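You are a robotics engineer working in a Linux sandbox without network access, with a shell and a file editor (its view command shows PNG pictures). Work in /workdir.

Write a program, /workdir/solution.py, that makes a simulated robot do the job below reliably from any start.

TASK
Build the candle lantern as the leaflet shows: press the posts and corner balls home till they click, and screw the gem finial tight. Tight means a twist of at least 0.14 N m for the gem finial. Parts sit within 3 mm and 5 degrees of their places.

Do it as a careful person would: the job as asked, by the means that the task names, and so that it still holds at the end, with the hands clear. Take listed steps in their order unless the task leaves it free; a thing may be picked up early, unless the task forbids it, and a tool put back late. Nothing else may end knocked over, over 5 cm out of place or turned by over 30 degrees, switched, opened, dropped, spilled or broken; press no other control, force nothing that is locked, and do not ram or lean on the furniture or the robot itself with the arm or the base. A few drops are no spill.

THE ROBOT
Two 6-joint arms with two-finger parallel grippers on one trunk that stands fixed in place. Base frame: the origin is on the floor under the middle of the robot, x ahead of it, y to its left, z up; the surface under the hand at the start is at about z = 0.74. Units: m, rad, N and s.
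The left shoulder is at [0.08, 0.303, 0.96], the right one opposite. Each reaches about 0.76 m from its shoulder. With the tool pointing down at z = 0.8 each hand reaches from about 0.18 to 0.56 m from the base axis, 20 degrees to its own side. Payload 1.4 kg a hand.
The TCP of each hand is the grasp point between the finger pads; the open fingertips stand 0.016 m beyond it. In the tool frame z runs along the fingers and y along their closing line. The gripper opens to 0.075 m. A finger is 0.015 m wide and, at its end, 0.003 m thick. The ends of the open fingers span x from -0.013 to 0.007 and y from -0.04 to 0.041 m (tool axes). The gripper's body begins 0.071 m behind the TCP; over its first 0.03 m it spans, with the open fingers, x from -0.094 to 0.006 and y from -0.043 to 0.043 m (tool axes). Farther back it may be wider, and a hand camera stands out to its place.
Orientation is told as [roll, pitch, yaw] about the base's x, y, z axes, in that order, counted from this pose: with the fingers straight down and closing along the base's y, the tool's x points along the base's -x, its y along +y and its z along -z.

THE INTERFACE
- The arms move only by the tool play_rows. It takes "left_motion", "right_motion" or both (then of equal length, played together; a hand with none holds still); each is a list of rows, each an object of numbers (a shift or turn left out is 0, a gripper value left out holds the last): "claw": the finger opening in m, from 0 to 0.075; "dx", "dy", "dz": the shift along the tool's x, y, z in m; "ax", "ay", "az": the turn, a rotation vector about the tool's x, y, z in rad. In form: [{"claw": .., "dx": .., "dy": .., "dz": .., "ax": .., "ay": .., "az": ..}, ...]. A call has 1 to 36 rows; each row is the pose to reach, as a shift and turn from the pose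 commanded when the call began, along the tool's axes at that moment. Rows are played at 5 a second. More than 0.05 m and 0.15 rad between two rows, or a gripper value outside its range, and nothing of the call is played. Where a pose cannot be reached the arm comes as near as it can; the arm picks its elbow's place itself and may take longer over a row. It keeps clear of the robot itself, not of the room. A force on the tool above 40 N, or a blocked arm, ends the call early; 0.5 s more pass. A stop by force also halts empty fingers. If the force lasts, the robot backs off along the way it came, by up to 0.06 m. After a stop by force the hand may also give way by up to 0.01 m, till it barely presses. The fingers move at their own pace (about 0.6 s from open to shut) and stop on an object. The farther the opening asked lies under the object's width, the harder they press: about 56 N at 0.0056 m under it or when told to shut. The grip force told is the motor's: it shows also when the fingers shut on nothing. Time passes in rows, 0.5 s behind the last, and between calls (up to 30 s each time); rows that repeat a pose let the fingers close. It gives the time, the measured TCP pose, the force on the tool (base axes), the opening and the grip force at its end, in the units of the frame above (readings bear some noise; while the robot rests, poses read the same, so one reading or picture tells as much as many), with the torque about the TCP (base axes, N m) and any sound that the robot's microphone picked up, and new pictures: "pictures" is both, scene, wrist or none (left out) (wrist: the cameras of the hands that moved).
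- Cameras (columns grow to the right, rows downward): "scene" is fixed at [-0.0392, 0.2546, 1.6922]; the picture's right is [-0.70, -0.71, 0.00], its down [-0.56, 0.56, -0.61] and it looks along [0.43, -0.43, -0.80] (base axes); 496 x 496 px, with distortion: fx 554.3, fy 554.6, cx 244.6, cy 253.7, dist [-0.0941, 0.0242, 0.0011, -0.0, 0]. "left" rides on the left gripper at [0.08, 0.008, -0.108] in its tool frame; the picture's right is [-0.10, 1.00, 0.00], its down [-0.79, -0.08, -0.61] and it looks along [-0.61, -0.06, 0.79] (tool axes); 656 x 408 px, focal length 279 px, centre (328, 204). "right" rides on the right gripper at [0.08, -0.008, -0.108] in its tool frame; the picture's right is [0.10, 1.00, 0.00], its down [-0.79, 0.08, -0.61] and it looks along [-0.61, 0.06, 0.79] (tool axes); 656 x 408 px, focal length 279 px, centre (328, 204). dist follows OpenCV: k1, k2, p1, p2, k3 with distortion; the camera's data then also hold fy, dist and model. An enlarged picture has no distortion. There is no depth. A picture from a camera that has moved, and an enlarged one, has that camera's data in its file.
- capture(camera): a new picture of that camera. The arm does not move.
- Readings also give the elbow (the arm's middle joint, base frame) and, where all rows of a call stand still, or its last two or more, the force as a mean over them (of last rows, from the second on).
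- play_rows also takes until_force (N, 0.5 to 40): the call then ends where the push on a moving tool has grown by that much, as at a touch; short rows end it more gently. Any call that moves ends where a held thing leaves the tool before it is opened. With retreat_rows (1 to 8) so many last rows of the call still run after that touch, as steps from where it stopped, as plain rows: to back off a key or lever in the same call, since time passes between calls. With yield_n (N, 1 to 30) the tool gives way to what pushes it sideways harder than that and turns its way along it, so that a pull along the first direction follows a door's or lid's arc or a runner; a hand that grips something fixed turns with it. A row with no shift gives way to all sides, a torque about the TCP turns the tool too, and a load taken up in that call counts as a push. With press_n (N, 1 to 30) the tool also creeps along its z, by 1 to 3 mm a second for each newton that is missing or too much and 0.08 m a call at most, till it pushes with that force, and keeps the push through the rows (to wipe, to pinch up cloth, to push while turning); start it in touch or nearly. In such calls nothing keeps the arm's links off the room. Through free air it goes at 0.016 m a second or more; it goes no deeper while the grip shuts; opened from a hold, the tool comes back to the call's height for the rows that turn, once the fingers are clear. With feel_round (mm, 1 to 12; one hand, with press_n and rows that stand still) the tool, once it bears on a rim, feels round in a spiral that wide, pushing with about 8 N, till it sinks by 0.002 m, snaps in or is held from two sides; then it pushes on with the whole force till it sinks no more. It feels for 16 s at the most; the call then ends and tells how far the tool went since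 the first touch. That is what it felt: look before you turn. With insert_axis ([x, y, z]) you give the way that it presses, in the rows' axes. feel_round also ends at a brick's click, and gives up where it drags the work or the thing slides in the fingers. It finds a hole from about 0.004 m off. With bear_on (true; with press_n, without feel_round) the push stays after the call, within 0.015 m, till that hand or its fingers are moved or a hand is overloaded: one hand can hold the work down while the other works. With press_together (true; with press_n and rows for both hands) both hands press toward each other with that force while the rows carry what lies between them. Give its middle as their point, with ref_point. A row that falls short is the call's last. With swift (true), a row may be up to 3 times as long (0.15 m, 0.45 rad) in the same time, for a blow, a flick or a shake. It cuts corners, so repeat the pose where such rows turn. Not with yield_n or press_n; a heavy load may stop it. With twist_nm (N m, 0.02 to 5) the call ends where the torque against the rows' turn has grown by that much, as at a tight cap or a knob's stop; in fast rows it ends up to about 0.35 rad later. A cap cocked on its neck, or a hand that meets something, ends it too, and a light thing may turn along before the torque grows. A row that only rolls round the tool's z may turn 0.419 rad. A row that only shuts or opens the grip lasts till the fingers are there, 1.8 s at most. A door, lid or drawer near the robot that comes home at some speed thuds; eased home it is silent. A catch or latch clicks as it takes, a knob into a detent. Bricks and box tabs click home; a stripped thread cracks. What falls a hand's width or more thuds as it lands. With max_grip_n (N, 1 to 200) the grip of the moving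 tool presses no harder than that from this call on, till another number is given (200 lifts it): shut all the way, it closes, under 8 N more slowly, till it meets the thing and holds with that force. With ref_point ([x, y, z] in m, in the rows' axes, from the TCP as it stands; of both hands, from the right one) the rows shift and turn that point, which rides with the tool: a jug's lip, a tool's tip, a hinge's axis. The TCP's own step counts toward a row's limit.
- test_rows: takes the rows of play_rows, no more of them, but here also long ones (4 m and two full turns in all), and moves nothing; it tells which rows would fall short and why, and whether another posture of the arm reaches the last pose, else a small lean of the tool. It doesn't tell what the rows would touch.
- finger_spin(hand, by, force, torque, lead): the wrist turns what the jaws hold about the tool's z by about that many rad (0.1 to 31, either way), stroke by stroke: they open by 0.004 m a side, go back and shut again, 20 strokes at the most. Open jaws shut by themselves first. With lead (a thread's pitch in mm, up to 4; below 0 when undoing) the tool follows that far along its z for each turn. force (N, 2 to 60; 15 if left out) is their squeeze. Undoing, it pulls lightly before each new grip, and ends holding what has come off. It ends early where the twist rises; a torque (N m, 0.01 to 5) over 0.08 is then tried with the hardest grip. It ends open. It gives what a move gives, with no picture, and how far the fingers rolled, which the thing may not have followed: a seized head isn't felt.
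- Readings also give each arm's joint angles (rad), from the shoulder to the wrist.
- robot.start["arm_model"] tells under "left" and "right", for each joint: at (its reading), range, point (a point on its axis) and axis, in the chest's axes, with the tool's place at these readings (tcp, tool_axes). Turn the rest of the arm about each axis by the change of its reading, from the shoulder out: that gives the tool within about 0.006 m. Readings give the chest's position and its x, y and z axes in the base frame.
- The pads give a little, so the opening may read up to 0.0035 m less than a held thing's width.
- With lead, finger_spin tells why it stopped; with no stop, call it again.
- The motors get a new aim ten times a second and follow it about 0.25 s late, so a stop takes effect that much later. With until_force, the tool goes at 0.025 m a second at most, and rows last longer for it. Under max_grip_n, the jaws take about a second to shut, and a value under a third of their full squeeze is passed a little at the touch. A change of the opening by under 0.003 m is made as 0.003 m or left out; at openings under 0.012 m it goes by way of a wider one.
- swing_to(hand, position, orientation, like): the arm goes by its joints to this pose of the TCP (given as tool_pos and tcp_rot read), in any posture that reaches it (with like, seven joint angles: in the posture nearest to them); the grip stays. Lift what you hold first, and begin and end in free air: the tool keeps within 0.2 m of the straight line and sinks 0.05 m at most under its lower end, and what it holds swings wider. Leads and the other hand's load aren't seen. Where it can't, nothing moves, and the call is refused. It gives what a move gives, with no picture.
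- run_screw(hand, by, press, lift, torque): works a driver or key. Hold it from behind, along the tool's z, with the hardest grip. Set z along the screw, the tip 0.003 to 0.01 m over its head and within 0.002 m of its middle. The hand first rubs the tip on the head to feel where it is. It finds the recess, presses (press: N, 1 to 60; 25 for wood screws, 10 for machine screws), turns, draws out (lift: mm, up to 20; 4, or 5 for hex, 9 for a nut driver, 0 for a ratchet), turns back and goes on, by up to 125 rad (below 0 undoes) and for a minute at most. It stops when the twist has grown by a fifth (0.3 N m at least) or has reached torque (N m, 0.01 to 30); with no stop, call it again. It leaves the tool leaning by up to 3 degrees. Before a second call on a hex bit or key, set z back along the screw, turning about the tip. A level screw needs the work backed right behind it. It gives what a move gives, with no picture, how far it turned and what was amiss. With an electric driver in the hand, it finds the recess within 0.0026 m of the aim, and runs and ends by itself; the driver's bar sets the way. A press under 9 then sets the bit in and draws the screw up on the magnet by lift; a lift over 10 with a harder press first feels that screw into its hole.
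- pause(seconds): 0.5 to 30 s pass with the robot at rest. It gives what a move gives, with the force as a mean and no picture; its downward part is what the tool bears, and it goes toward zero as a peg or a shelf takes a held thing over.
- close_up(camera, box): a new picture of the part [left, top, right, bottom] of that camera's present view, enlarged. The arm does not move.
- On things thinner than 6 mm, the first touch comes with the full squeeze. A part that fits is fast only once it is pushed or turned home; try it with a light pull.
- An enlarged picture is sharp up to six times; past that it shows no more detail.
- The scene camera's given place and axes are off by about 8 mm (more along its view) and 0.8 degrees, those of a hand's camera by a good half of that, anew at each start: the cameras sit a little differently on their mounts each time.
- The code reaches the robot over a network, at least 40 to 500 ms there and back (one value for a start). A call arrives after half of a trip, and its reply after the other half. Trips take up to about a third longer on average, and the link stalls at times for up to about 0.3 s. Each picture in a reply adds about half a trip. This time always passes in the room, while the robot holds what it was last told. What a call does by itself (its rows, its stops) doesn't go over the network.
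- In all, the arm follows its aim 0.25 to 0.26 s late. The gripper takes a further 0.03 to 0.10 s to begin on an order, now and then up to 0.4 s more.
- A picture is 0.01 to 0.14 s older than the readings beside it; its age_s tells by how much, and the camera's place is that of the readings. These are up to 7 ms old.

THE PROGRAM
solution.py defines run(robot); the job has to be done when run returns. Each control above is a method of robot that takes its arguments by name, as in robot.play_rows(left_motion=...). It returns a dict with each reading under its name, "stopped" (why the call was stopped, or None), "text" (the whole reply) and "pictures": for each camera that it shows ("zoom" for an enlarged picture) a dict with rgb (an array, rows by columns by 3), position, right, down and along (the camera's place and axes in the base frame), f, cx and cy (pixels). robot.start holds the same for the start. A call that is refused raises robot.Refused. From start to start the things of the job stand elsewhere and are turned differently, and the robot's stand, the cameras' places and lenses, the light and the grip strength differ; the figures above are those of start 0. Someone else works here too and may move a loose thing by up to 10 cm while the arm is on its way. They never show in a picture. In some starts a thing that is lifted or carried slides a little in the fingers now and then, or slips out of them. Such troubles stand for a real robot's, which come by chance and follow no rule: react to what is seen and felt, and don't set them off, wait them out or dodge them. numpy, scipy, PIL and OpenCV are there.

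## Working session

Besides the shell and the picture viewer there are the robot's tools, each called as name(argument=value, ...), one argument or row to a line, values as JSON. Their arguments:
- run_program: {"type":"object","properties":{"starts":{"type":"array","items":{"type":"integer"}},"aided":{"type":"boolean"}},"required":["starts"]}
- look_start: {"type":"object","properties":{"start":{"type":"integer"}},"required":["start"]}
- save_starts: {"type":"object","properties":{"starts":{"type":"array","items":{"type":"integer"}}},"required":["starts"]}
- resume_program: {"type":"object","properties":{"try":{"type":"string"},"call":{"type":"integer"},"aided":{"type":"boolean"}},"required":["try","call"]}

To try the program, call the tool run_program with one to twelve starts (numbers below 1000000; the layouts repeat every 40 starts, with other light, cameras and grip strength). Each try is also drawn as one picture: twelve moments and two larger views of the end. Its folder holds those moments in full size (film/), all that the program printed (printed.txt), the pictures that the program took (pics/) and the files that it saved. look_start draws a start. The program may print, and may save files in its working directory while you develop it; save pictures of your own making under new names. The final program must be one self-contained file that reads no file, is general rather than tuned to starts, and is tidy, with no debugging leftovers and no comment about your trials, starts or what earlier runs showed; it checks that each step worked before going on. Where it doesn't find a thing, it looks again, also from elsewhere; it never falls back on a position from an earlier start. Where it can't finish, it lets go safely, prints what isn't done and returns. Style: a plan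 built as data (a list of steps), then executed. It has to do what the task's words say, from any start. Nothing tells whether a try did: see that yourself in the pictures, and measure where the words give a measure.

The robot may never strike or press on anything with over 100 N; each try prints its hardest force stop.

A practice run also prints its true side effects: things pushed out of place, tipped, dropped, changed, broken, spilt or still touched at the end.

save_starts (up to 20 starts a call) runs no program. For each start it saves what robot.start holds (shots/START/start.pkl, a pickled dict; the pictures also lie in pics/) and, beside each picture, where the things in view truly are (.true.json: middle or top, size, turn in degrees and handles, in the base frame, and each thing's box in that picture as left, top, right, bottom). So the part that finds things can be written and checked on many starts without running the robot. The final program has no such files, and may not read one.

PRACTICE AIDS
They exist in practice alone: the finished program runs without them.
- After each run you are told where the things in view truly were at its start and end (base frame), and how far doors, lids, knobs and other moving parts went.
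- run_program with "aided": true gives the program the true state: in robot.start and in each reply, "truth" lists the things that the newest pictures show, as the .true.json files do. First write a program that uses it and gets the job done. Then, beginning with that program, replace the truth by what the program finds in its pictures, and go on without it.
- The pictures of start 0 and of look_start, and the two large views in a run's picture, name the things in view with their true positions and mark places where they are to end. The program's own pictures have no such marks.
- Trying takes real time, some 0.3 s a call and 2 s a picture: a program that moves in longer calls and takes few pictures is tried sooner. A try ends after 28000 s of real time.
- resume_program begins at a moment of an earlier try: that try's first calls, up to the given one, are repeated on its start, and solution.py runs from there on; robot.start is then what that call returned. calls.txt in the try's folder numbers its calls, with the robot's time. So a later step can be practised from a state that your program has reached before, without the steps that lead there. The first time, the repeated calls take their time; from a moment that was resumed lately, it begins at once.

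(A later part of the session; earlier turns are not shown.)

run_program(
  starts=[5,11,13,17,18,0,7,12,15,19],
)

```text
start 5: the program ran to its end; ended at 606 s after 395 calls; force stops 0; side effects: none; picture: runs/030_start5/film.png
truly, at the start (base frame, m): lantern plinth middle [0.446, -0.132, 0.753], turned -7.0 degrees; mirror pane middle [0.227, 0.16, 0.797], turned -87.0 degrees; lattice pane middle [0.295, 0.164, 0.797], turned -87.0 degrees; lattice pane middle [0.363, 0.168, 0.797], turned -87.0 degrees; lattice pane middle [0.43, 0.172, 0.797], turned -87.0 degrees; candle cup middle [0.198, -0.252, 0.758], turned -41.0 degrees; battery candle middle [0.253, -0.375, 0.781], turned -90.0 degrees; top frame middle [0.403, -0.299, 0.759], turned -172.0 degrees; lantern roof middle [0.446, -0.46, 0.774], turned -176.0 degrees; grooved post middle [0.235, 0.04, 0.808], turned -87.0 degrees; grooved post middle [0.303, 0.044, 0.808], turned -87.0 degrees; grooved post middle [0.371, 0.048, 0.808], turned -87.0 degrees; grooved post middle [0.439, 0.052, 0.808], turned -87.0 degrees; gem finial middle [0.241, -0.446, 0.76], turned 83.0 degrees; corner ball middle [0.303, -0.437, 0.758], turned 127.0 degrees; corner ball middle [0.317, -0.504, 0.758], turned 11.0 degrees
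truly, at the end (base frame, m): lantern plinth middle [0.319, -0.088, 0.753], turned 17.0 degrees; lattice pane middle [0.295, 0.164, 0.797], turned -87.0 degrees; lattice pane middle [0.363, 0.168, 0.797], turned -87.0 degrees; lattice pane middle [0.43, 0.172, 0.797], turned -87.0 degrees; candle cup middle [0.319, -0.088, 0.772], turned -100.0 degrees; battery candle middle [0.318, -0.089, 0.797], turned -79.0 degrees; top frame middle [0.403, -0.299, 0.759], turned -172.0 degrees; lantern roof middle [0.446, -0.46, 0.774], turned -176.0 degrees; grooved post middle [0.382, -0.121, 0.808], turned -73.0 degrees; grooved post middle [0.353, -0.025, 0.808], turned 17.0 degrees; grooved post middle [0.257, -0.054, 0.808], turned -73.0 degrees; grooved post middle [0.286, -0.15, 0.809], turned -163.0 degrees; gem finial middle [0.241, -0.446, 0.76], turned 84.0 degrees; corner ball middle [0.303, -0.437, 0.758], turned 127.0 degrees; corner ball middle [0.317, -0.504, 0.758], turned 11.0 degrees; corner ball middle [0.363, -0.413, 0.758], turned -89.0 degrees
STOP near right post the left arm did not arrive (None)
calls 395 done 6 382 left arm did not arrive (None); 383 left arm did not arrive (None); 384 left arm did not arrive (None); 385 left arm did not arrive (None); 386 left arm did not arrive (None); 387 left arm did not arrive (None); 388 left arm did not arrive (None); 389 left arm did not arrive (None); 390 left arm did not arrive (None); 391 left arm did not arrive (None); 392 left arm did not arrive (None); 393

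start 11: the program ran to its end; ended at 1387 s after 1234 calls; force stops 0; side effects: none; picture: runs/030_start11/film.png
truly, at the start (base frame, m): lantern plinth middle [0.47, -0.225, 0.753], turned -4.0 degrees; mirror pane middle [0.325, 0.078, 0.797], turned -91.0 degrees; lattice pane middle [0.393, 0.078, 0.797], turned -91.0 degrees; lattice pane middle [0.461, 0.077, 0.797], turned -91.0 degrees; lattice pane middle [0.529, 0.077, 0.797], turned -91.0 degrees; candle cup middle [0.355, -0.381, 0.76], turned 110.0 degrees; battery candle middle [0.374, -0.459, 0.781], turned 146.0 degrees; top frame middle [0.503, -0.394, 0.759], turned 87.0 degrees; lantern roof middle [0.543, -0.675, 0.771], turned -140.0 degrees; grooved post middle [0.326, -0.042, 0.808], turned -91.0 degrees; grooved post middle [0.394, -0.042, 0.808], turned -91.0 degrees; grooved post middle [0.462, -0.043, 0.808], turned -91.0 degrees; grooved post middle [0.53, -0.043, 0.808], turned -91.0 degrees; gem finial middle [0.474, -0.525, 0.76], turned -169.0 degrees; corner ball middle [0.417, -0.531, 0.758], turned 54.0 degrees; corner ball middle [0.322, -0.54, 0.758], turned -176.0 degrees
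truly, at the end (base frame, m): lantern plinth middle [0.381, -0.214, 0.753], turned -5.0 degrees; lattice pane middle [0.386, -0.164, 0.809], turned 175.0 degrees; lattice pane middle [0.378, -0.264, 0.809], turned 175.0 degrees; lattice pane middle [0.331, -0.209, 0.809], turned -95.0 degrees; candle cup middle [0.38, -0.215, 0.772], turned -15.0 degrees; top frame middle [0.381, -0.214, 0.871], turned 84.0 degrees; lantern roof middle [0.38, -0.215, 0.895], turned -96.0 degrees; grooved post middle [0.435, -0.169, 0.808], turned -94.0 degrees; grooved post middle [0.427, -0.268, 0.808], turned 85.0 degrees; grooved post middle [0.335, -0.16, 0.808], turned -95.0 degrees; grooved post middle [0.327, -0.26, 0.808], turned -4.0 degrees; gem finial middle [0.38, -0.215, 0.924], turned 69.0 degrees; corner ball middle [0.428, -0.272, 0.885], turned -180.0 degrees; corner ball middle [0.323, -0.262, 0.885], turned -149.0 degrees; corner ball middle [0.439, -0.167, 0.885], turned -133.0 degrees; corner ball middle [0.333, -0.156, 0.885], turned -31.0 degrees
calls 1234 done 19

start 13: the program ran to its end; ended at 1749 s after 1310 calls; force stops 0; side effects: none; picture: runs/030_start13/film.png
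truly, at the start (base frame, m): lantern plinth middle [0.543, -0.099, 0.753], turned 6.0 degrees; mirror pane middle [0.378, 0.17, 0.797], turned -88.0 degrees; lattice pane middle [0.446, 0.172, 0.797], turned -88.0 degrees; lattice pane middle [0.514, 0.174, 0.797], turned -88.0 degrees; lattice pane middle [0.582, 0.176, 0.797], turned -88.0 degrees; candle cup middle [0.403, -0.295, 0.76], turned -90.0 degrees; battery candle middle [0.403, -0.375, 0.781], turned -90.0 degrees; top frame middle [0.553, -0.325, 0.759], turned -90.0 degrees; lantern roof middle [0.598, -0.517, 0.774], turned 133.0 degrees; grooved post middle [0.383, 0.05, 0.808], turned -88.0 degrees; grooved post middle [0.451, 0.052, 0.808], turned -88.0 degrees; grooved post middle [0.519, 0.054, 0.808], turned -88.0 degrees; grooved post middle [0.587, 0.056, 0.808], turned -88.0 degrees; gem finial middle [0.378, -0.455, 0.76], turned 127.0 degrees; corner ball middle [0.312, -0.362, 0.75], turned 138.0 degrees; corner ball middle [0.46, -0.386, 0.758], turned -139.0 degrees
truly, at the end (base frame, m): lantern plinth middle [0.383, -0.159, 0.753], turned 7.0 degrees; lattice pane middle [0.389, -0.208, 0.809], turned -173.0 degrees; lattice pane middle [0.333, -0.165, 0.809], turned -83.0 degrees; top frame middle [0.383, -0.159, 0.871], turned -84.0 degrees; lantern roof middle [0.383, -0.159, 0.895], turned -174.0 degrees; grooved post middle [0.427, -0.103, 0.808], turned -173.0 degrees; grooved post middle [0.327, -0.115, 0.808], turned -171.0 degrees; grooved post middle [0.339, -0.214, 0.808], turned -174.0 degrees; gem finial middle [0.383, -0.159, 0.924], turned 79.0 degrees; corner ball middle [0.336, -0.217, 0.885], turned 121.0 degrees; corner ball middle [0.43, -0.101, 0.885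], turned -119.0 degrees; corner ball middle [0.325, -0.111, 0.885], turned -98.0 degrees; corner ball middle [0.441, -0.206, 0.885], turned -68.0 degrees; roof board middle [0.508, -0.38, 0.758], turned -90.0 degrees
calls 1310 done 19

start 17: the program ran to its end; ended at 1932 s after 1291 calls; force stops 0; side effects: none; picture: runs/030_start17/film.png
truly, at the start (base frame, m): lantern plinth middle [0.494, -0.193, 0.753], turned -92.0 degrees; mirror pane middle [0.337, 0.068, 0.797], turned -85.0 degrees; lattice pane middle [0.405, 0.073, 0.797], turned -85.0 degrees; lattice pane middle [0.472, 0.079, 0.797], turned -85.0 degrees; lattice pane middle [0.54, 0.084, 0.797], turned -85.0 degrees; candle cup middle [0.33, -0.374, 0.76], turned -30.0 degrees; battery candle middle [0.325, -0.449, 0.781], turned 156.0 degrees; top frame middle [0.488, -0.388, 0.759], turned 171.0 degrees; lantern roof middle [0.577, -0.65, 0.771], turned 136.0 degrees; grooved post middle [0.348, -0.052, 0.808], turned -85.0 degrees; grooved post middle [0.416, -0.046, 0.808], turned -85.0 degrees; grooved post middle [0.484, -0.041, 0.808], turned -85.0 degrees; grooved post middle [0.551, -0.035, 0.808], turned -85.0 degrees; gem finial middle [0.36, -0.586, 0.76], turned -90.0 degrees; corner ball middle [0.498, -0.652, 0.749], turned 143.0 degrees; corner ball middle [0.304, -0.612, 0.75], turned -114.0 degrees
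truly, at the end (base frame, m): lantern plinth middle [0.392, -0.202, 0.753], turned -92.0 degrees; lattice pane middle [0.393, -0.152, 0.809], turned 178.0 degrees; lattice pane middle [0.39, -0.252, 0.809], turned 178.0 degrees; lattice pane middle [0.341, -0.2, 0.809], turned -91.0 degrees; top frame middle [0.392, -0.202, 0.871], turned 178.0 degrees; lantern roof middle [0.392, -0.202, 0.895], turned 178.0 degrees; grooved post middle [0.443, -0.153, 0.808], turned 178.0 degrees; grooved post middle [0.343, -0.15, 0.808], turned -92.0 degrees; grooved post middle [0.34, -0.25, 0.808], turned -2.0 degrees; gem finial middle [0.392, -0.202, 0.924], turned -19.0 degrees; corner ball middle [0.337, -0.253, 0.885], turned -38.0 degrees; corner ball middle [0.34, -0.147, 0.885], turned -178.0 degrees; corner ball middle [0.446, -0.151, 0.885], turned -89.0 degrees; corner ball middle [0.443, -0.257, 0.885], turned 141.0 degrees; roof board middle [0.469, -0.481, 0.758], turned -90.0 degrees
calls 1291 done 19

start 18: the program ran to its end; ended at 1885 s after 1350 calls; force stops 0; side effects: none; picture: runs/030_start18/film.png
truly, at the start (base frame, m): lantern plinth middle [0.516, -0.041, 0.753], turned -111.0 degrees; mirror pane middle [0.348, 0.239, 0.797], turned -92.0 degrees; lattice pane middle [0.416, 0.236, 0.797], turned -92.0 degrees; lattice pane middle [0.484, 0.234, 0.797], turned -92.0 degrees; lattice pane middle [0.552, 0.232, 0.797], turned -92.0 degrees; candle cup middle [0.368, -0.217, 0.76], turned 178.0 degrees; battery candle middle [0.355, -0.328, 0.781], turned -90.0 degrees; top frame middle [0.493, -0.233, 0.759], turned 98.0 degrees; lantern roof middle [0.535, -0.414, 0.774], turned -90.0 degrees; grooved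 post middle [0.345, 0.119, 0.808], turned -92.0 degrees; grooved post middle [0.413, 0.116, 0.808], turned -92.0 degrees; grooved post middle [0.481, 0.114, 0.808], turned -92.0 degrees; grooved post middle [0.549, 0.112, 0.808], turned -92.0 degrees; gem finial middle [0.35, -0.438, 0.76], turned -90.0 degrees; corner ball middle [0.294, -0.214, 0.75], turned 157.0 degrees; corner ball middle [0.336, -0.276, 0.758], turned -66.0 degrees
truly, at the end (base frame, m): lantern plinth middle [0.34, -0.087, 0.753], turned -137.0 degrees; mirror pane middle [0.375, -0.123, 0.809], turned -138.0 degrees; lattice pane middle [0.376, -0.053, 0.809], turned -47.0 degrees; lattice pane middle [0.303, -0.12, 0.809], turned -47.0 degrees; lattice pane middle [0.306, -0.05, 0.809], turned -137.0 degrees; candle cup middle [0.34, -0.086, 0.772], turned 177.0 degrees; battery candle middle [0.341, -0.086, 0.797], turned 151.0 degrees; top frame middle [0.34, -0.087, 0.871], turned 132.0 degrees; lantern roof middle [0.341, -0.087, 0.895], turned -48.0 degrees; grooved post middle [0.337, -0.157, 0.808], turned -137.0 degrees; grooved post middle [0.411, -0.09, 0.808], turned -137.0 degrees; grooved post middle [0.343, -0.016, 0.808], turned -137.0 degrees; grooved post middle [0.27, -0.084, 0.808], turned 133.0 degrees; gem finial middle [0.341, -0.087, 0.924], turned 22.0 degrees; corner ball middle [0.336, -0.162, 0.885], turned 101.0 degrees; corner ball middle [0.415, -0.091, 0.885], turned 112.0 degrees
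calls 1350 done 19 91 cannot find mirror, pane 1, pane 2, pane 3; 240 right arm did not arrive (None)

start 0: the program ran to its end; ended at 1692 s after 1321 calls; force stops 0; side effects: none; picture: runs/030_start0/film.png
truly, at the start (base frame, m): lantern plinth middle [0.487, -0.206, 0.753], turned -164.0 degrees; mirror pane middle [0.289, 0.076, 0.797], turned -88.0 degrees; lattice pane middle [0.357, 0.078, 0.797], turned -88.0 degrees; lattice pane middle [0.425, 0.081, 0.797], turned -88.0 degrees; lattice pane middle [0.493, 0.084, 0.797], turned -88.0 degrees; candle cup middle [0.275, -0.359, 0.76], turned 64.0 degrees; battery candle middle [0.289, -0.499, 0.781], turned -176.0 degrees; top frame middle [0.437, -0.395, 0.759], turned -15.0 degrees; lantern roof middle [0.483, -0.562, 0.774], turned -90.0 degrees; grooved post middle [0.296, -0.044, 0.808], turned -88.0 degrees; grooved post middle [0.364, -0.041, 0.808], turned -88.0 degrees; grooved post middle [0.432, -0.038, 0.808], turned -88.0 degrees; grooved post middle [0.5, -0.035, 0.808], turned -88.0 degrees; gem finial middle [0.298, -0.585, 0.76], turned -90.0 degrees; corner ball middle [0.246, -0.549, 0.751], turned 23.0 degrees; corner ball middle [0.358, -0.52, 0.758], turned 5.0 degrees
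truly, at the end (base frame, m): lantern plinth middle [0.384, -0.224, 0.753], turned -154.0 degrees; mirror pane middle [0.429, -0.202, 0.809], turned 116.0 degrees; lattice pane middle [0.363, -0.179, 0.809], turned -154.0 degrees; lattice pane middle [0.407, -0.269, 0.809], turned -154.0 degrees; lattice pane middle [0.339, -0.246, 0.809], turned 116.0 degrees; candle cup middle [0.384, -0.225, 0.772], turned -165.0 degrees; top frame middle [0.384, -0.224, 0.871], turned -155.0 degrees; lantern roof middle [0.384, -0.225, 0.895], turned -65.0 degrees; grooved post middle [0.407, -0.158, 0.808], turned 116.0 degrees; grooved post middle [0.451, -0.248, 0.808], turned 116.0 degrees; grooved post middle [0.317, -0.201, 0.808], turned -64.0 degrees; grooved post middle [0.361, -0.291, 0.808], turned -63.0 degrees; gem finial middle [0.384, -0.225, 0.924], turned 138.0 degrees; corner ball middle [0.455, -0.25, 0.885], turned 135.0 degrees; corner ball middle [0.359, -0.295, 0.885], turned 160.0 degrees; corner ball middle [0.314, -0.199, 0.885], turned -97.0 degrees
calls 1321 done 19

start 7: the program ran to its end; ended at 1570 s after 1375 calls; force stops 0; side effects: none; picture: runs/030_start7/film.png
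truly, at the start (base frame, m): lantern plinth middle [0.475, -0.226, 0.753], turned 2.0 degrees; mirror pane middle [0.318, 0.082, 0.797], turned -91.0 degrees; lattice pane middle [0.386, 0.08, 0.797], turned -91.0 degrees; lattice pane middle [0.454, 0.078, 0.797], turned -91.0 degrees; lattice pane middle [0.522, 0.077, 0.797], turned -91.0 degrees; candle cup middle [0.265, -0.408, 0.76], turned 163.0 degrees; battery candle middle [0.399, -0.539, 0.781], turned -110.0 degrees; top frame middle [0.448, -0.442, 0.759], turned -94.0 degrees; lantern roof middle [0.497, -0.657, 0.772], turned 130.0 degrees; grooved post middle [0.317, -0.038, 0.808], turned -91.0 degrees; grooved post middle [0.385, -0.04, 0.808], turned -91.0 degrees; grooved post middle [0.453, -0.042, 0.808], turned -91.0 degrees; grooved post middle [0.521, -0.043, 0.808], turned -91.0 degrees; gem finial middle [0.251, -0.587, 0.76], turned 19.0 degrees; corner ball middle [0.214, -0.476, 0.75], turned -138.0 degrees; corner ball middle [0.341, -0.54, 0.758], turned -94.0 degrees
truly, at the end (base frame, m): lantern plinth middle [0.397, -0.241, 0.753], turned -6.0 degrees; mirror pane middle [0.447, -0.247, 0.809], turned -96.0 degrees; lattice pane middle [0.402, -0.191, 0.809], turned 174.0 degrees; lattice pane middle [0.392, -0.291, 0.809], turned 174.0 degrees; lattice pane middle [0.348, -0.236, 0.809], turned -96.0 degrees; candle cup middle [0.397, -0.241, 0.772], turned -54.0 degrees; top frame middle [0.397, -0.241, 0.871], turned 84.0 degrees; lantern roof middle [0.397, -0.241, 0.895], turned 174.0 degrees; grooved post middle [0.442, -0.296, 0.808], turned 84.0 degrees; grooved post middle [0.353, -0.186, 0.808], turned -96.0 degrees; grooved post middle [0.342, -0.286, 0.808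], turned -96.0 degrees; gem finial middle [0.397, -0.241, 0.924], turned -156.0 degrees; corner ball middle [0.456, -0.194, 0.885], turned 22.0 degrees; corner ball middle [0.339, -0.288, 0.885], turned 91.0 degrees; corner ball middle [0.444, -0.299, 0.885], turned 22.0 degrees; corner ball middle [0.35, -0.182, 0.885], turned 20.0 degrees
calls 1375 done 19 688 frame is not where it should be

start 12: the program ran to its end; ended at 1950 s after 1424 calls; force stops 0; side effects: none; picture: runs/030_start12/film.png
truly, at the start (base frame, m): lantern plinth middle [0.508, -0.144, 0.753], turned 27.0 degrees; mirror pane middle [0.385, 0.129, 0.797], turned -91.0 degrees; lattice pane middle [0.453, 0.128, 0.797], turned -91.0 degrees; lattice pane middle [0.521, 0.127, 0.797], turned -91.0 degrees; lattice pane middle [0.589, 0.126, 0.797], turned -91.0 degrees; candle cup middle [0.422, -0.301, 0.76], turned 172.0 degrees; battery candle middle [0.373, -0.413, 0.781], turned 53.0 degrees; top frame middle [0.553, -0.375, 0.759], turned -90.0 degrees; lantern roof middle [0.58, -0.624, 0.766], turned -114.0 degrees; grooved post middle [0.385, 0.009, 0.808], turned -91.0 degrees; grooved post middle [0.453, 0.008, 0.808], turned -91.0 degrees; grooved post middle [0.521, 0.007, 0.808], turned -91.0 degrees; grooved post middle [0.589, 0.006, 0.808], turned -91.0 degrees; gem finial middle [0.327, -0.551, 0.753], turned 79.0 degrees; corner ball middle [0.435, -0.534, 0.758], turned 43.0 degrees; corner ball middle [0.453, -0.48, 0.758], turned -90.0 degrees
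truly, at the end (base frame, m): lantern plinth middle [0.364, -0.17, 0.753], turned 27.0 degrees; mirror pane middle [0.41, -0.148, 0.809], turned -63.0 degrees; lattice pane middle [0.388, -0.215, 0.809], turned -153.0 degrees; lattice pane middle [0.32, -0.192, 0.809], turned -63.0 degrees; candle cup middle [0.364, -0.17, 0.772], turned 42.0 degrees; battery candle middle [0.363, -0.17, 0.797], turned -103.0 degrees; top frame middle [0.365, -0.17, 0.871], turned 116.0 degrees; lantern roof middle [0.365, -0.171, 0.895], turned -64.0 degrees; grooved post middle [0.386, -0.103, 0.808], turned -153.0 degrees; grooved post middle [0.432, -0.192, 0.808], turned -63.0 degrees; grooved post middle [0.297, -0.148, 0.808], turned -152.0 degrees; grooved post middle [0.342, -0.237, 0.808], turned -63.0 degrees; gem finial middle [0.365, -0.171, 0.924], turned 142.0 degrees; corner ball middle [0.341, -0.241, 0.885], turned -107.0 degrees; corner ball middle [0.436, -0.194, 0.885], turned 175.0 degrees; corner ball middle [0.389, -0.099, 0.885], turned 83.0 degrees
calls 1424 done 19 190 post 3 is not where it should be; 325 no camera shows seat for mirror; 430 plinth is not where it should be; 631 pane 3 lies otherwise than it seemed; 1042 ball 4 is not where it should be

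start 15: the program ran to its end; ended at 1478 s after 1342 calls; force stops 0; side effects: none; picture: runs/030_start15/film.png
truly, at the start (base frame, m): lantern plinth middle [0.347, -0.144, 0.753], turned -104.0 degrees; mirror pane middle [0.23, 0.137, 0.797], turned -92.0 degrees; lattice pane middle [0.298, 0.134, 0.797], turned -92.0 degrees; lattice pane middle [0.366, 0.131, 0.797], turned -92.0 degrees; lattice pane middle [0.434, 0.128, 0.797], turned -92.0 degrees; candle cup middle [0.278, -0.349, 0.76], turned 131.0 degrees; battery candle middle [0.191, -0.422, 0.778], turned 112.0 degrees; top frame middle [0.401, -0.37, 0.759], turned -88.0 degrees; lantern roof middle [0.436, -0.506, 0.774], turned -88.0 degrees; grooved post middle [0.227, 0.017, 0.808], turned -92.0 degrees; grooved post middle [0.295, 0.014, 0.808], turned -92.0 degrees; grooved post middle [0.363, 0.011, 0.808], turned -92.0 degrees; grooved post middle [0.431, 0.008, 0.808], turned -92.0 degrees; gem finial middle [0.216, -0.526, 0.76], turned -170.0 degrees; corner ball middle [0.295, -0.438, 0.758], turned 19.0 degrees; corner ball middle [0.363, -0.466, 0.758], turned 100.0 degrees
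truly, at the end (base frame, m): lantern plinth middle [0.35, -0.146, 0.753], turned -107.0 degrees; mirror pane middle [0.398, -0.16, 0.809], turned -106.0 degrees; lattice pane middle [0.364, -0.099, 0.809], turned 163.0 degrees; lattice pane middle [0.335, -0.193, 0.809], turned 163.0 degrees; lattice pane middle [0.302, -0.131, 0.809], turned -107.0 degrees; top frame middle [0.349, -0.146, 0.871], turned 74.0 degrees; lantern roof middle [0.349, -0.146, 0.895], turned 74.0 degrees; grooved post middle [0.383, -0.208, 0.808], turned -107.0 degrees; grooved post middle [0.412, -0.113, 0.808], turned 163.0 degrees; grooved post middle [0.316, -0.084, 0.808], turned 163.0 degrees; grooved post middle [0.288, -0.18, 0.808], turned -16.0 degrees; gem finial middle [0.349, -0.146, 0.924], turned 54.0 degrees; corner ball middle [0.385, -0.212, 0.885], turned 52.0 degrees; corner ball middle [0.313, -0.08, 0.885], turned -25.0 degrees; corner ball middle [0.415, -0.11, 0.885], turned 60.0 degrees; corner ball middle [0.284, -0.182, 0.885], turned -60.0 degrees
calls 1342 done 19 101 cannot find candle; 164 candle lies otherwise than it seemed; 713 right arm finds no free way

start 19: the program ran to its end; ended at 1328 s after 1178 calls; force stops 0; side effects: none; picture: runs/030_start19/film.png
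truly, at the start (base frame, m): lantern plinth middle [0.404, -0.178, 0.753], turned -88.0 degrees; mirror pane middle [0.279, 0.081, 0.797], turned -90.0 degrees; lattice pane middle [0.347, 0.081, 0.797], turned -90.0 degrees; lattice pane middle [0.415, 0.081, 0.797], turned -90.0 degrees; lattice pane middle [0.483, 0.081, 0.797], turned -90.0 degrees; candle cup middle [0.281, -0.355, 0.758], turned -120.0 degrees; battery candle middle [0.344, -0.663, 0.759], turned -178.0 degrees; top frame middle [0.431, -0.368, 0.759], turned 21.0 degrees; lantern roof middle [0.486, -0.557, 0.774], turned -85.0 degrees; grooved post middle [0.28, -0.039, 0.808], turned -90.0 degrees; grooved post middle [0.348, -0.039, 0.808], turned -90.0 degrees; grooved post middle [0.416, -0.039, 0.808], turned -90.0 degrees; grooved post middle [0.484, -0.039, 0.808], turned -90.0 degrees; gem finial middle [0.306, -0.438, 0.76], turned -16.0 degrees; corner ball middle [0.327, -0.495, 0.758], turned -127.0 degrees; corner ball middle [0.256, -0.506, 0.758], turned -179.0 degrees
truly, at the end (base frame, m): lantern plinth middle [0.403, -0.177, 0.753], turned -88.0 degrees; mirror pane middle [0.452, -0.177, 0.809], turned -88.0 degrees; lattice pane middle [0.4, -0.127, 0.809], turned -179.0 degrees; lattice pane middle [0.404, -0.227, 0.809], turned -179.0 degrees; lattice pane middle [0.352, -0.179, 0.809], turned -88.0 degrees; candle cup middle [0.403, -0.178, 0.772], turned 33.0 degrees; battery candle middle [0.402, -0.178, 0.797], turned 145.0 degrees; top frame middle [0.402, -0.177, 0.871], turned -179.0 degrees; lantern roof middle [0.403, -0.178, 0.895], turned -89.0 degrees; grooved post middle [0.451, -0.126, 0.808], turned -179.0 degrees; grooved post middle [0.454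, -0.226, 0.808], turned 92.0 degrees; grooved post middle [0.351, -0.129, 0.808], turned -88.0 degrees; grooved post middle [0.354, -0.229, 0.808], turned -88.0 degrees; gem finial middle [0.403, -0.178, 0.924], turned 122.0 degrees; corner ball middle [0.457, -0.229, 0.885], turned -111.0 degrees; corner ball middle [0.454, -0.123, 0.885], turned -120.0 degrees
calls 1178 done 19 820 hole of ball 2 does not show
```

```bash
cd /workdir && cat src/k_skills.py src/l_plan.py
```

```text
# ---------------------------------------------------------------------------
# Handling the parts
# ---------------------------------------------------------------------------

class Fitting:
    """A part in a hand, the seat that it is to go into, and the bodies beside the seat that guide it."""

    def __init__(self, arm, mate, seat, guides=()):
        self.arm, self.part, self.mate, self.seat, self.guides = arm, arm.held, mate, seat, list(guides)
        self.viewers, self.watched = [arm], False

    def tool(self, height, aside=(0, 0)):
        """The tool pose that has the part so high over its seat."""
        return pose(np.r_[aside, height]) @ self.mate.pose() @ self.seat @ inv(self.part.T)

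    def miss(self):
        """How far the part is from its seat, as shift and turn."""
        return gap(self.part.pose(), self.mate.pose() @ self.seat)

    def point(self):
        return self.part.T[:3, 3]

    def doubt(self):
        """The deviation of the sideways miss."""
        return math.sqrt(np.linalg.eigvalsh(self.arm.belief.relation(self.part, self.mate)[1][:2, :2])[-1])


class Handler(Station):
    def steer(self, arm, goal, point=(0, 0, 0), within=(1, 1, 2), stride=8 * MM, hop=0):
        """Brings the tool to a pose in free air, till a point that rides with it is within so many mm of its place, and
        tells how far off it is. With a hop it comes from above, so that the joints need not reverse to go on down."""
        aim = goal
        for attempt in range(4):
            if arm.glide(aim, stride, [raised(aim, hop)] if hop else []):
                raise Trouble(f"the {arm.name} hand was stopped ({arm.reply['stopped']})")
            miss = moved(goal, point) - moved(arm.pose(), point)
            close = np.abs(miss) < np.array(within) * MM
            if close.all() or np.linalg.norm(miss) > (8 if attempt else 13) * MM:
                break
            aim = pose(-miss * np.where(close, 1, 0.15)) @ goal
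        return miss

    def approach(self, arm, part, grasp, gape):
        """Comes up to a part with open fingers, looking on the way."""
        planned, far = part.pose() @ grasp, standoff(part.kind, grasp)
        self.travel(arm, backed(far)(planned), min(part.kind.width + gape, WIDEST))
        if part.parent is self.rack:
            self.look(arm, [self.rack])
        for distance in (far - 14 * MM, 0):
            seen = self.look(arm, [part], [arm])[part]
            shift = gap(part.pose() @ grasp, planned)
            if not seen and part.parent not in self.arms:
                arm.glide(backed(far)(planned))
                self.lose(part)
            if part.kind is BALL and np.linalg.norm(shift[3:]) > 5 * DEG:
                grasp = inv(part.pose()) @ pose(part.pose()[:3, 3], planned[:3, :3]) @ pose(-BALL.pad)
                shift = gap(part.pose() @ grasp, planned)
            if np.linalg.norm(shift[:3]) > 15 * MM or np.linalg.norm(shift[3:]) > 14 * DEG:
                arm.glide(backed(far)(planned))
                raise Trouble(f"the {part.name} lies otherwise than it seemed")
            within = (1.5, 1.5, 7) if distance else (0.8, 0.8, 1) if part.parent in self.arms else (1.2, 1.2, 1.5)
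            miss = self.steer(arm, backed(distance)(part.pose() @ grasp), within=within)
        if np.linalg.norm(miss) > 5 * MM or miss @ planned[:3, 2] > max(2.5 * MM, FINGER[0, 0] * MM - part.kind.pad[2] - 4 * MM):
            arm.glide(backed(far)(planned))
            raise Trouble(f"the fingers do not get round the {part.name}")
        return grasp

    def close(self, arm, part, grasp, askew=False):
        """Shuts the fingers on a part, which they centre and square up between them; lightly, if they come askew."""
        kind = part.kind
        widest = (part.parent.opening if part.parent in self.arms else kind.width) + (10 if askew else 1) * MM
        arm.grip(0, LIGHT_GRIP if askew else FULL_GRIP)
        if not kind.narrowest < arm.opening < widest:
            arm.grip(kind.width + GAPE)
            arm.glide(backed(standoff(kind, grasp))(arm.pose()))
            part.loosen(4 * part.play)
            raise Trouble(f"the fingers did not get hold of the {part.name}")
        pinch = grasp @ pose(kind.pad)
        step = gap(inv(arm.pose()) @ part.pose() @ pinch, pose(kind.pad)) * (1, 0, 1, kind is BALL, 1, kind is BALL)
        T = nudged(pose(kind.pad), step) @ inv(pinch)
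        lever = carry(pose(kind.pad), T)
        cov, play = (lever @ spread(np.array(shifts) * MM, np.array(turns) * DEG) @ lever.T for shifts, turns in (
            ((1.2, 0.3, 1.2), (8, 8, 8) if kind is BALL else (1, 2.5, 1)), ((1.5, 0.2, 1.5), (0.7, 3, 0.7))))
        part.put(arm, T, cov, play)
        arm.held = part

    def check_hold(self, arm, viewer=None):
        """Looks at what the hand holds: it may have slid in the fingers, or out of them."""
        part, viewer = arm.held, viewer or arm
        part.loosen(0.05 * part.play)
        if arm.opening < 0.75 * part.kind.narrowest:
            self.lose(part)
        if self.look(viewer, [part])[part] is False:
            part.loosen(16 * part.play)
            self.look(viewer, [part])

    def pick(self, arm, part, grasp, gape, slant):
        """A part that is taken askew swings into line with the fingers as it comes free."""
        kind = part.kind
        height = max(0.035, kind.entry + HOVER) if part.parent is self.plinth else 0.035
        grasp = kind.slanted(self.approach(arm, part, kind.slanted(grasp, slant), gape), -slant)
        self.close(arm, part, grasp, bool(slant))
        arm.glide(raised(arm.pose(), height), 6 * MM)
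        if slant:
            arm.grip(None)
            part.loosen(part.play)
        self.check_hold(arm)

    def let_go(self, arm):
        """Opens the fingers and draws the hand back from the part, in a way that the arm can go."""
        part = arm.held
        distance, arm.held = standoff(part.kind, inv(part.T)), None
        arm.grip(part.kind.width + SLACK)
        start = arm.pose()
        for way in (UP - start[:3, 2], UP, -start[:3, 2]):
            arm.glide(pose(unit(way) * distance) @ start, 8 * MM)
            if np.linalg.norm(gap(arm.pose(), start)[:3]) > 0.7 * distance:
                break

    def lower(self, fitting, height, aside, push=7):
        """Takes the part down to a height over its seat, or till it bears even a push; tells how high it then is."""
        arm = fitting.arm
        for _ in range(20):
            before = fitting.miss()[2]
            goal = max(height, before - np.clip(12 * arm.give(fitting.point()), 10 * MM, 24 * MM))
            arm.glide(fitting.tool(goal, aside), 5 * MM, touching=True)
            if goal == height or before - fitting.miss()[2] < 3 * MM:
                break
        if fitting.miss()[2] > height + 3 * MM:
            arm.press(push, fitting.point())
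        log("DOWN", fitting.miss() / U)
        return fitting.miss()[2]

    def ways_down(self, arm, places):
        """Choices for setting the held part down at one of the (pose, further cost) pairs, turned in any way."""
        room, part, choices = self.room(), arm.held, []
        for place, further in places:
            turned = np.array([swivelled(k * 15 * DEG, moved(place, part.kind.middle)) @ place
                               for k in range(1 if part.kind is PLINTH else 24)])
            costs = place_costs(room, arm, part.kind, turned, inv(part.T)[None])[:, 0] + further
            choices += [Choice(cost, arm, [raised(T, 0.03) @ inv(part.T), T @ inv(part.T)], T) for cost, T in zip(costs, turned)]
        return choices

    def put_down(self, arm, choices=None):
        """Sets the held part on free ground: unless told where, as it rests best if the hand allows, else as it is held."""
        part, kind = arm.held, arm.held.kind
        choices = choices or self.ways_down(arm, [
            (place, further) for attitude, further in ((kind.rests[0], 0), (part.pose(), 20))
            for place in stands(self.room(), [arm], self.front, kind, attitude)])
        choice = self.choose(choices)
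        if not choice:
            raise Trouble(f"there is no place to put the {part.name} down")
        self.travel(arm, choice.tools[0])
        self.check_hold(arm)
        fitting = Fitting(arm, self.belief, choice.details)
        self.steer(arm, fitting.tool(14 * MM), fitting.point(), (4, 4, 4))
        if abs(self.lower(fitting, -10 * MM, (0, 0), 0)) < 12 * MM:
            part.expect(self.belief, nudged(part.pose(), fitting.miss() * (0, 0, -1, 0, 0, 0)), [1, 1, 1.5 * MM, 1, 1, 1])
        there = pose(fitting.miss()[:3] * (1, 1, 0)) @ fitting.seat
        self.let_go(arm)
        part.put(self.belief, there, *((2 * ON_TABLE, ON_TABLE) if kind in FLAT else (spread(3 * MM, 4 * DEG), LOOSE)))
        return self.look(arm, [part])[part] or self.lose(part)

    def meet(self, giver, options, costs):
        """Brings the held part to where the other hand can come to one of the options, and tells which."""
        choice = self.choose(meetings(self.room(), giver, self.other(giver), options, costs, self.rng), 10)
        if not choice:
            raise Trouble(f"the hands cannot meet at the {giver.held.name}")
        self.travel(giver, choice.tools[0])
        self.check_hold(giver)
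        return choice.details

    def offers(self, giver, values):
        """The grasps in which the other hand could take the held part, and the cost of going on in that way."""
        part, kind = giver.held, giver.held.kind
        square = yawed(0 if kind.spins else math.atan2(*part.T[1, :2]))
        options = (inv(square) @ kind.turns[:, None] @ kind.grasps).reshape(-1, 4, 4)
        costs = np.tile(values + awkwardness(kind) + HAND_OVER, len(kind.turns))
        usable = costs < NEVER
        costs[usable] += crowding(kind, inv(part.T), options[usable])
        return options, costs

    def hand_over(self, giver, options, costs):
        """Passes the held part to the other hand."""
        taker, part, kind = self.other(giver), giver.held, giver.held.kind
        grasp = self.meet(giver, options, costs)
        grasp = self.approach(taker, part, grasp, GAPE)
        distance = standoff(kind, inv(part.T))
        self.close(taker, part, grasp)
        giver.held = None
        giver.grip(kind.width + GAPE)
        giver.glide(backed(distance)(giver.pose()), 8 * MM)
        self.look(giver, [part])
        self.check_hold(taker)

    def inspect(self, arm):
        """Shows the underside of the held part to the other hand's camera."""
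        viewer, part = self.other(arm), arm.held
        ways = itertools.product(np.arange(0, 2 * math.pi, 0.5), (0.45, 0.65))
        options = np.array([backed(0.04)(tool_pose((0, 0, 0), yaw, math.pi - tilt)) for yaw, tilt in ways])
        option = self.meet(arm, options, crowding(part.kind, inv(part.T), options))
        self.travel(viewer, part.pose() @ option, 30 * MM)
        self.look(viewer, [part])
        if self.unsure(part):
            raise Trouble(f"the hole of the {part.name} does not show")

    def unsure(self, ball):
        """Whether it is still open which way the hole of a held ball points."""
        across = ball.pose()[:3, :2]
        return np.trace(across.T @ self.belief.relation(ball, ball.parent)[1][3:, 3:] @ across) > (4 * DEG) ** 2

    def routes(self, kind, seat, without, roundabout=True):
        """For each arm and grasp, the cost of getting a part into its seat from there; roundabout, also by way of the
        table or the other hand. Gives also the places on the table, each with the cost of going on from there."""
        room, places = self.room(without=without), []
        own = values = {arm: place_costs(room, arm, kind, seat @ kind.turns, kind.grasps).min(0) for arm in self.arms}
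        if roundabout:
            for place in stands(room, self.arms, self.front, kind, np.eye(4)) if kind.stands and kind is not PLINTH else ():
                places.append((place, REGRASP + min((pick_costs(room, arm, kind, place) + own[arm]).min() for arm in self.arms)))
            own = values = {arm: np.min([own[arm]] + [place_costs(room, arm, kind, place @ kind.turns, kind.grasps).min(0) + further
                                                      for place, further in places], axis=0) for arm in self.arms}
            for _ in range(2):
                values = {arm: np.minimum(own[arm], (pair_costs(kind) + values[self.other(arm)]).min(1)) for arm in self.arms}
        return values, places

    def fetch(self, parts, seat):
        """Picks up the one of the parts that is easiest to bring into the seat."""
        kind = parts[0].kind
        for part in parts:
            self.settle(part)
        for roundabout, gapes, slants, leeway, most in (
                (False, [GAPE], kind.slants, 0, REGRASP + 6), (True, [GAPE], kind.slants, 0, 30),
                (True, [GAPE, SLACK], kind.slants, 0, NEVER), (True, [GAPE, SLACK], {*kind.slants, -10, 10}, 3 * MM, NEVER)):
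            values, choices = self.routes(kind, seat, parts, roundabout)[0], []
            for part in parts:
                room, T = self.room(without=[part]), part.pose()
                room.leeway = leeway
                for arm, gape, slant in itertools.product(self.arms, gapes, slants):
                    costs = pick_costs(room, arm, kind, T, gape, slant) + np.minimum(values[arm], 60) + 3 * (gape < GAPE)
                    for k, g in zip(*np.unravel_index(np.argsort(costs, axis=None)[:min(150, (costs < most).sum())], costs.shape)):
                        grasp = kind.turns[k] @ kind.grasps[g]
                        tool = T @ kind.slanted(grasp, slant)
                        choices.append(Choice(costs[k, g], arm, [backed(standoff(kind, grasp))(tool), tool], (part, grasp, gape, slant)))
            choice = self.choose(choices)
            if choice:
                log("FETCH", choice.details[0].name, choice.arm.name, "cost %.1f" % choice.cost, "tilt %.0f" % (math.acos(-choice.tools[1][2, 2]) / DEG), choice.details[1][:3, 3] / MM, "slant", choice.details[3])
                return self.pick(choice.arm, *choice.details)
        self.lose(parts[0], "is where no hand can take it")

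    def regrasp(self, arm, seat, direct):
        """Passes the held part on, or stands it on the table, if that costs less than going to the seat as it is held."""
        values, places = self.routes(arm.held.kind, seat, ())
        options, costs = self.offers(arm, values[self.other(arm)])
        ways = self.ways_down(arm, places)
        down = min([way.cost for way in ways], default=NEVER)
        log("REGRASP direct %.1f down %.1f over %.1f" % (direct, down, costs.min()), arm.held.T[:3, 2])
        if direct <= min(down, costs.min(), NEVER - 1):
            return False
        if costs.min() < min(down, NEVER):
            self.hand_over(arm, options, costs)
        else:
            self.put_down(arm, ways if down < NEVER else None)
        return True
< truncated lines 266-330 >
...point(), (within, within, 4), 5 * MM, 9 * MM)
        if np.linalg.norm(fitting.miss()[3:]) > 3 * DEG or np.linalg.norm(fitting.miss()[:2] - aside) > 3 * step.within:
            raise Trouble(f"the arm does not bring the {fitting.part.name} into line with its seat")

    def insert(self, fitting, step):
        """Takes the part into the mouth of its seat, trying a little aside where it stands on the rim."""
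        entry = step.kind.entry
        for attempt in range(7):
            aside = turn(UP * 2.4 * attempt)[:2, 0] * min(max(attempt - 2, 0), 3) * 0.6 * MM
            if step.kind.deep or attempt == 2:
                self.watch(fitting)
            self.line_up(fitting, step, aside)
            if self.lower(fitting, max(entry - 9 * MM, -2 * MM), aside) < max(entry - 3.5 * MM, entry / 2):
                return
            self.survey(fitting)
            fitting.arm.glide(fitting.tool(entry + 12 * MM), 5 * MM)
        raise Trouble(f"the {fitting.part.name} does not go in")

    def set_in(self, fitting, step):
        """Takes the part all the way down, and presses it home if it is one that clicks."""
        arm, kind = fitting.arm, step.kind
        for height in (0.6 * kind.entry, 0.2 * kind.entry, -2 * MM, -2 * MM) if kind.deep else (-2 * MM,):
            if fitting.miss()[2] > max(height, 0) + 2 * MM:
                if kind.deep:
                    self.survey(fitting)
                self.lower(fitting, height, fitting.miss()[:2] * (not kind.deep))
        for force in step.pushes:
            if not arm.clicked and fitting.miss()[2] < 6 * MM and force * arm.give(fitting.point()) < 0.06:
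                arm.press(force, fitting.point())
                log("PUSHED", force, fitting.miss() / U, arm.clicked)
        self.survey(fitting)
        log("IN", fitting.miss() / U)
        if not arm.clicked and fitting.miss()[2] > (kind.entry / 4 if kind.deep else 4.8 * MM if step.pushes else 2.8 * MM):
            fitting.part.loosen(spread(0, 8 * DEG) if kind is BALL else fitting.part.play)
            raise Trouble(f"the {fitting.part.name} does not go home")
        if kind is FINIAL:
            arm.swivel(-FIRST_TURN, 0.1, self.bearing, fitting.point(), TWIST)
            fitting.seat = fitting.seat @ yawed(fitting.miss()[5])

    def release(self, fitting, fast):
        """Lets the part go and looks whether it sits in its seat, unless it is fast there."""
        arm, part, mate = fitting.arm, fitting.part, fitting.mate
        self.let_go(arm)
        part.put(mate, fitting.seat, IN_SEAT if fast else spread(1.2 * MM, 1.5 * DEG), IN_SEAT)
        mate.root().loosen(0.1 * ON_TABLE)
        seen = [self.look(viewer, [mate], [part])[part] for viewer in fitting.viewers]
        log("SEATED", seen, fitting.miss() / U)
        if not any(seen) and not fast:
            self.lose(part)
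        if not fast and (np.linalg.norm(fitting.miss()[:3]) > 4.5 * MM or tilt_of(inv(fitting.seat) @ part.T) > 7 * DEG):
            raise Trouble(f"the {part.name} does not sit in its seat")
        part.expect(mate, fitting.seat, [0.5 * MM] * 3 + [DEG, DEG, 1 if part.kind is FINIAL else DEG])

    def fit_in(self, step, mate, seat):
        """One move towards getting a part into a seat; tells whether it is in."""
        kind, there = step.kind, mate.pose() @ seat
        arm = self.holder()
        if not arm:
            loose = [body for body in self.located() if body.kind is kind and body not in self.seated.values()]
            self.fetch([body for body in loose if body.parent is mate] or loose, there)
            return False
        self.check_hold(arm)
        costs = place_costs(self.room(), arm, kind, there @ kind.turns, inv(arm.held.T)[None])[:, 0]
        log("PLACE costs", np.sort(costs)[:3])
        if costs.min() > REGRASP + 3 and self.regrasp(arm, there, costs.min()):
            return False
        if kind is BALL and self.unsure(arm.held):
            self.inspect(arm)
            log("INSPECT", arm.held.T[:3, 2])
            return False
        guides = [body for body in self.located() if body.parent is mate and body.kind is step.guide
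                  and np.linalg.norm((body.T - seat)[:2, 3]) < 0.08]
        fittings = [Fitting(arm, mate, seat @ T, guides) for T in kind.turns]
        choice = self.choose([Choice(cost, arm, [fitting.tool(kind.entry + HOVER), fitting.tool(0)], fitting)
                              for cost, fitting in zip(costs, fittings)])
        if not choice:
            self.regrasp(arm, there, NEVER)
            raise Trouble(f"the {fittings[0].part.name} cannot be brought to its seat as it was held")
        fitting = choice.details
        self.travel(arm, choice.tools[0])
        arm.clicked = False
        try:
            self.insert(fitting, step)
            self.set_in(fitting, step)
        except (Trouble, self.robot.Refused):
            if not (arm.held and arm.clicked):
                arm.glide(raised(arm.pose(), max(0, choice.tools[0][2, 3] - arm.pose()[2, 3])), 6 * MM)
                raise
        if arm.clicked:
            self.clicked.add(fitting.part)
        self.release(fitting, fitting.part in self.clicked or kind.deep and fitting.miss()[2] < 5 * MM)
        self.seated[step.name] = fitting.part
        return True

    def press_home(self, step):
        """Presses with the fingertips on a part that sits in its seat, till it clicks."""
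        part = self.seated[step.name]
        top = UP * part.kind.corners[:, 2].max()
        choice = self.choose([choice for arm in self.arms for choice in pokes(self.room(), arm, moved(part.pose(), top))])
        if not choice:
            raise Trouble(f"no hand can press on the {part.name}")
        arm, tool = choice.arm, pose(R=choice.tools[1][:3, :3]) @ pose(-FINGERTIP)
        self.travel(arm, choice.tools[0], TIPS)
        for height in (16 * MM, 5 * MM):
            if self.look(arm, [part.parent], [part])[part] is False:
                del self.seated[step.name]
                self.lose(part)
            self.steer(arm, pose(moved(part.pose(), top) + UP * height) @ tool, FINGERTIP, (0.8, 0.8, 4), 5 * MM, 9 * MM)
        arm.clicked = False
        arm.glide(pose(moved(part.pose(), top) - UP * 3 * MM) @ tool, 4 * MM, touching=True)
        for force in step.pushes[1:]:
            if not arm.clicked:
                arm.press(force, FINGERTIP)
                log("POKED", force, (moved(arm.pose(), FINGERTIP) - moved(part.pose(), top)) / MM, arm.clicked)
        arm.glide(raised(arm.pose(), 0.03), 6 * MM)
        arm.grip(14 * MM)
        if not arm.clicked:
            del self.seated[step.name]
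            raise Trouble(f"the {part.name} does not click")
        self.clicked.add(part)

    def assemble(self, step):
        """One move towards having a part in its seat, and clicked home if it is one that clicks."""
        if step.name not in self.seated:
            self.fit_in(step, self.bodies[step.mate], step.seat)
        elif step.pushes:
            self.press_home(step)
        return step.name in self.seated and (not step.pushes or self.seated[step.name] in self.clicked)

    def tighten(self, step):
        """One stroke on the finial; tells whether it is down on the roof and tight."""
        finial, roof = self.bodies["finial"], self.bodies[step.mate]
        if finial.parent is not roof:
            self.seated = {name: part for name, part in self.seated.items() if part is not finial}
            self.fit_in(step, roof, raised(step.seat, THREAD))
            return False
        room = self.room(without=[finial])
        choice = self.choose([choice for arm in self.arms for choice in strokes(room, arm, finial)])
        if not choice:
            raise Trouble("no hand can turn the finial")
        grasp, angle = choice.details
        self.close(choice.arm, finial, self.approach(choice.arm, finial, grasp, GAPE))
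        fitting = Fitting(choice.arm, roof, step.seat)
        tight = self.turn_down(fitting, angle)
        fitting.seat = raised(step.seat, np.clip(fitting.miss()[2], 0, THREAD)) @ yawed(fitting.miss()[5])
        self.release(fitting, True)
        return tight

    def turn_down(self, fitting, angle):
        """Turns the held finial. Near the end it goes in short pieces, and bears harder if the lantern goes along.
        It is tight when it is down, has met the twist, and meets it again as soon as it is turned on."""
        arm, roof = fitting.arm, fitting.mate
        while angle > 20 * DEG:
            free = (fitting.miss()[2] - 0.9 * MM) / PITCH * 2 * math.pi
            piece, before = min(angle, max(free, 45 * DEG)), roof.pose()
            met, turned = arm.swivel(-piece, 0.12 if free > piece / 2 else 0.06, self.bearing, fitting.point(), TWIST)
            self.plinth.loosen(spread(0, (0, 0, 4 * DEG)))
            self.look(arm, [fitting.part], [roof])
            log("TURNED", met, turned / DEG, fitting.miss() / U, "roof %.1f" % (gap(roof.pose(), before)[5] / DEG), arm.clicked)
            angle += turned
            again, self.resisted = self.resisted, met
            if met and again and abs(turned) < 15 * DEG:
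                return fitting.miss()[2] < 1.2 * MM
            if gap(roof.pose(), before)[5] < -6 * DEG:
                self.bearing = min(self.bearing + 6, 22)
        return False

    def work_place(self):
        """The place for the plinth at which upright hands reach over the whole lantern with most ease."""
        here = pose(self.plinth.pose()[:3, 3] * (1, 1, 0) + TABLE * UP, yawed(yaw_of(self.plinth.pose()))[:3, :3])
        moves = np.array([(0, 0, 0)] + list(itertools.product(np.arange(0.31, 0.46, 0.01) - here[0, 3],
                                                              np.arange(-0.1, 0.101, 0.01), np.arange(-2, 3) * 12 * DEG)))
        places = np.array([nudged(here, np.r_[x, y, 0, 0, 0, yaw]) for x, y, yaw in moves])
        foot = np.array(list(itertools.product(*[np.linspace(-0.07, 0.07, 8)] * 2, (0,))))
        ground = self.room(without=[self.plinth]).heights(foot @ places[:, :3, :3].transpose(0, 2, 1) + places[:, None, :3, 3])
        overhang = self.front - (foot @ places[:, 0, :3].T + places[:, 0, 3]).min(0)
        costs = np.where((ground[..., 4].max(1) > TABLE + MM) | (overhang > 0), NEVER, 5 + 25 * np.linalg.norm(moves * (1, 1, 0.1), axis=1))
        costs[0] = 0
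        for kind, seat in HIGH_SEATS:
            tools = places[:, None] @ raised(seat, kind.entry + HOVER) @ kind.turns @ tool_pose((0, 0, kind.top))
            source = next(body for body in self.located() if body.kind is kind).pose()[:3, 3]
            costs += np.min([np.minimum(0.012 / np.maximum(arm.chain.solve(tools)[1].max(1), 0.001) ** 2, 25)
                             + 3 * (np.linalg.norm((source - arm.chain.base)[:2]) > 0.47) for arm in self.arms], axis=0)
        log("WORK PLACE", moves[costs.argmin()], "cost %.1f, staying %.1f" % (costs.min(), costs[0]))
        return places[costs.argmin()] if costs.argmin() else None

    def bring_near(self, step):
        """Moves the plinth only if the hands would not reach well over it where it stands."""
        arm = self.holder()
        if arm:
            return self.put_down(arm, self.ways_down(arm, self.targets))
        target = self.work_place()
        if target is not None:
            self.targets = [(target, 0), (self.plinth.pose(), 30)]
            self.fetch([self.plinth], target)
        return target is None


# ---------------------------------------------------------------------------
# The plan
# ---------------------------------------------------------------------------

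Step = collections.namedtuple("Step", "name skill kind mate seat within pushes guide", defaults=(None, None, None, MM, (), None))


def seat_at(x, y, z, quarter=0):
    return pose(np.array([x, y, z]) * MM, QUARTERS[quarter])


FAR_TO_NEAR = {"far left": (1, 1), "far right": (1, -1), "near left": (-1, 1), "near right": (-1, -1)}
PLAN = [
    Step("plinth within reach", Builder.bring_near),
    Step("cup in the ring", Builder.assemble, CUP, "plinth", seat_at(0, 0, 20)),
    Step("candle in the cup", Builder.assemble, CANDLE, "cup", seat_at(0, 0, 4)),
    *(Step(f"{corner} post", Builder.assemble, POST, "plinth", seat_at(50 * x, 50 * y, 20), pushes=(18, 26, 32))
      for corner, (x, y) in FAR_TO_NEAR.items()),
    Step("mirror pane at the back", Builder.assemble, MIRROR, "plinth", seat_at(50, 0, 20, 1), guide=POST),
    Step("left lattice pane", Builder.assemble, PANE, "plinth", seat_at(0, 50, 20), guide=POST),
    Step("right lattice pane", Builder.assemble, PANE, "plinth", seat_at(0, -50, 20), guide=POST),
    Step("front lattice pane", Builder.assemble, PANE, "plinth", seat_at(-50, 0, 20, 1), guide=POST),
    Step("top frame", Builder.assemble, FRAME, "plinth", seat_at(0, 0, 120), guide=POST),
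    *(Step(f"{corner} ball", Builder.assemble, BALL, "frame", seat_at(53 * x, 53 * y, 22.3), pushes=(12, 20, 28))
      for corner, (x, y) in FAR_TO_NEAR.items()),
    Step("roof", Builder.assemble, ROOF, "frame", seat_at(0, 0, 14.3)),
    Step("gem finial on its stud", Builder.assemble, FINIAL, "roof", raised(seat_at(0, 0, 37.5), THREAD), 0.7 * MM),
    Step("gem finial screwed tight", Builder.tighten, FINIAL, "roof", seat_at(0, 0, 37.5), 0.7 * MM),
]
HIGH_SEATS = [(step.kind, step.seat) for step in PLAN if step.kind in (MIRROR, PANE)] + [(FINIAL, seat_at(0, 0, 178))]
MOVES, SETBACKS = 70, 12    # the most that one step may take


def carry_out(builder, step):
    """Works on a step until it reports that it is done; after a setback it looks again and goes on from there."""
    setbacks, builder.shunned = [], []
    for _ in range(MOVES):
        missing = builder.missing()
        try:
            builder.search(missing)
            if step.skill(builder, step):
                return
        except (Trouble, builder.robot.Refused) as trouble:
            log("TROUBLE", step.name, ":", trouble)
            setbacks += [str(trouble)] * (4 if builder.missing() and missing else 1)
            builder.shunned += [builder.aim] if builder.aim else []
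            if len(setbacks) >= SETBACKS:
                break
    raise Trouble(setbacks[-1] if setbacks else "it does not come to an end")


def withdraw(builder):
    """Puts down what the hands hold and takes them away from the work."""
    for arm in builder.arms * 2:
        try:
            if arm.held:
                builder.put_down(arm)
            builder.park(arm)
        except (Trouble, builder.robot.Refused) as trouble:
            print(f"While clearing the {arm.name} hand: {trouble}.")


def run(robot):
    builder = Builder(robot)
    left = list(PLAN)
    try:
        while left:
            carry_out(builder, left[0])
            left.pop(0)
    except Trouble as trouble:
        print(f"Stopped at '{left[0].name}': {trouble}.")
    withdraw(builder)
    print("Not done: " + "; ".join(step.name for step in left) + "." if left else "The lantern is built.")
```

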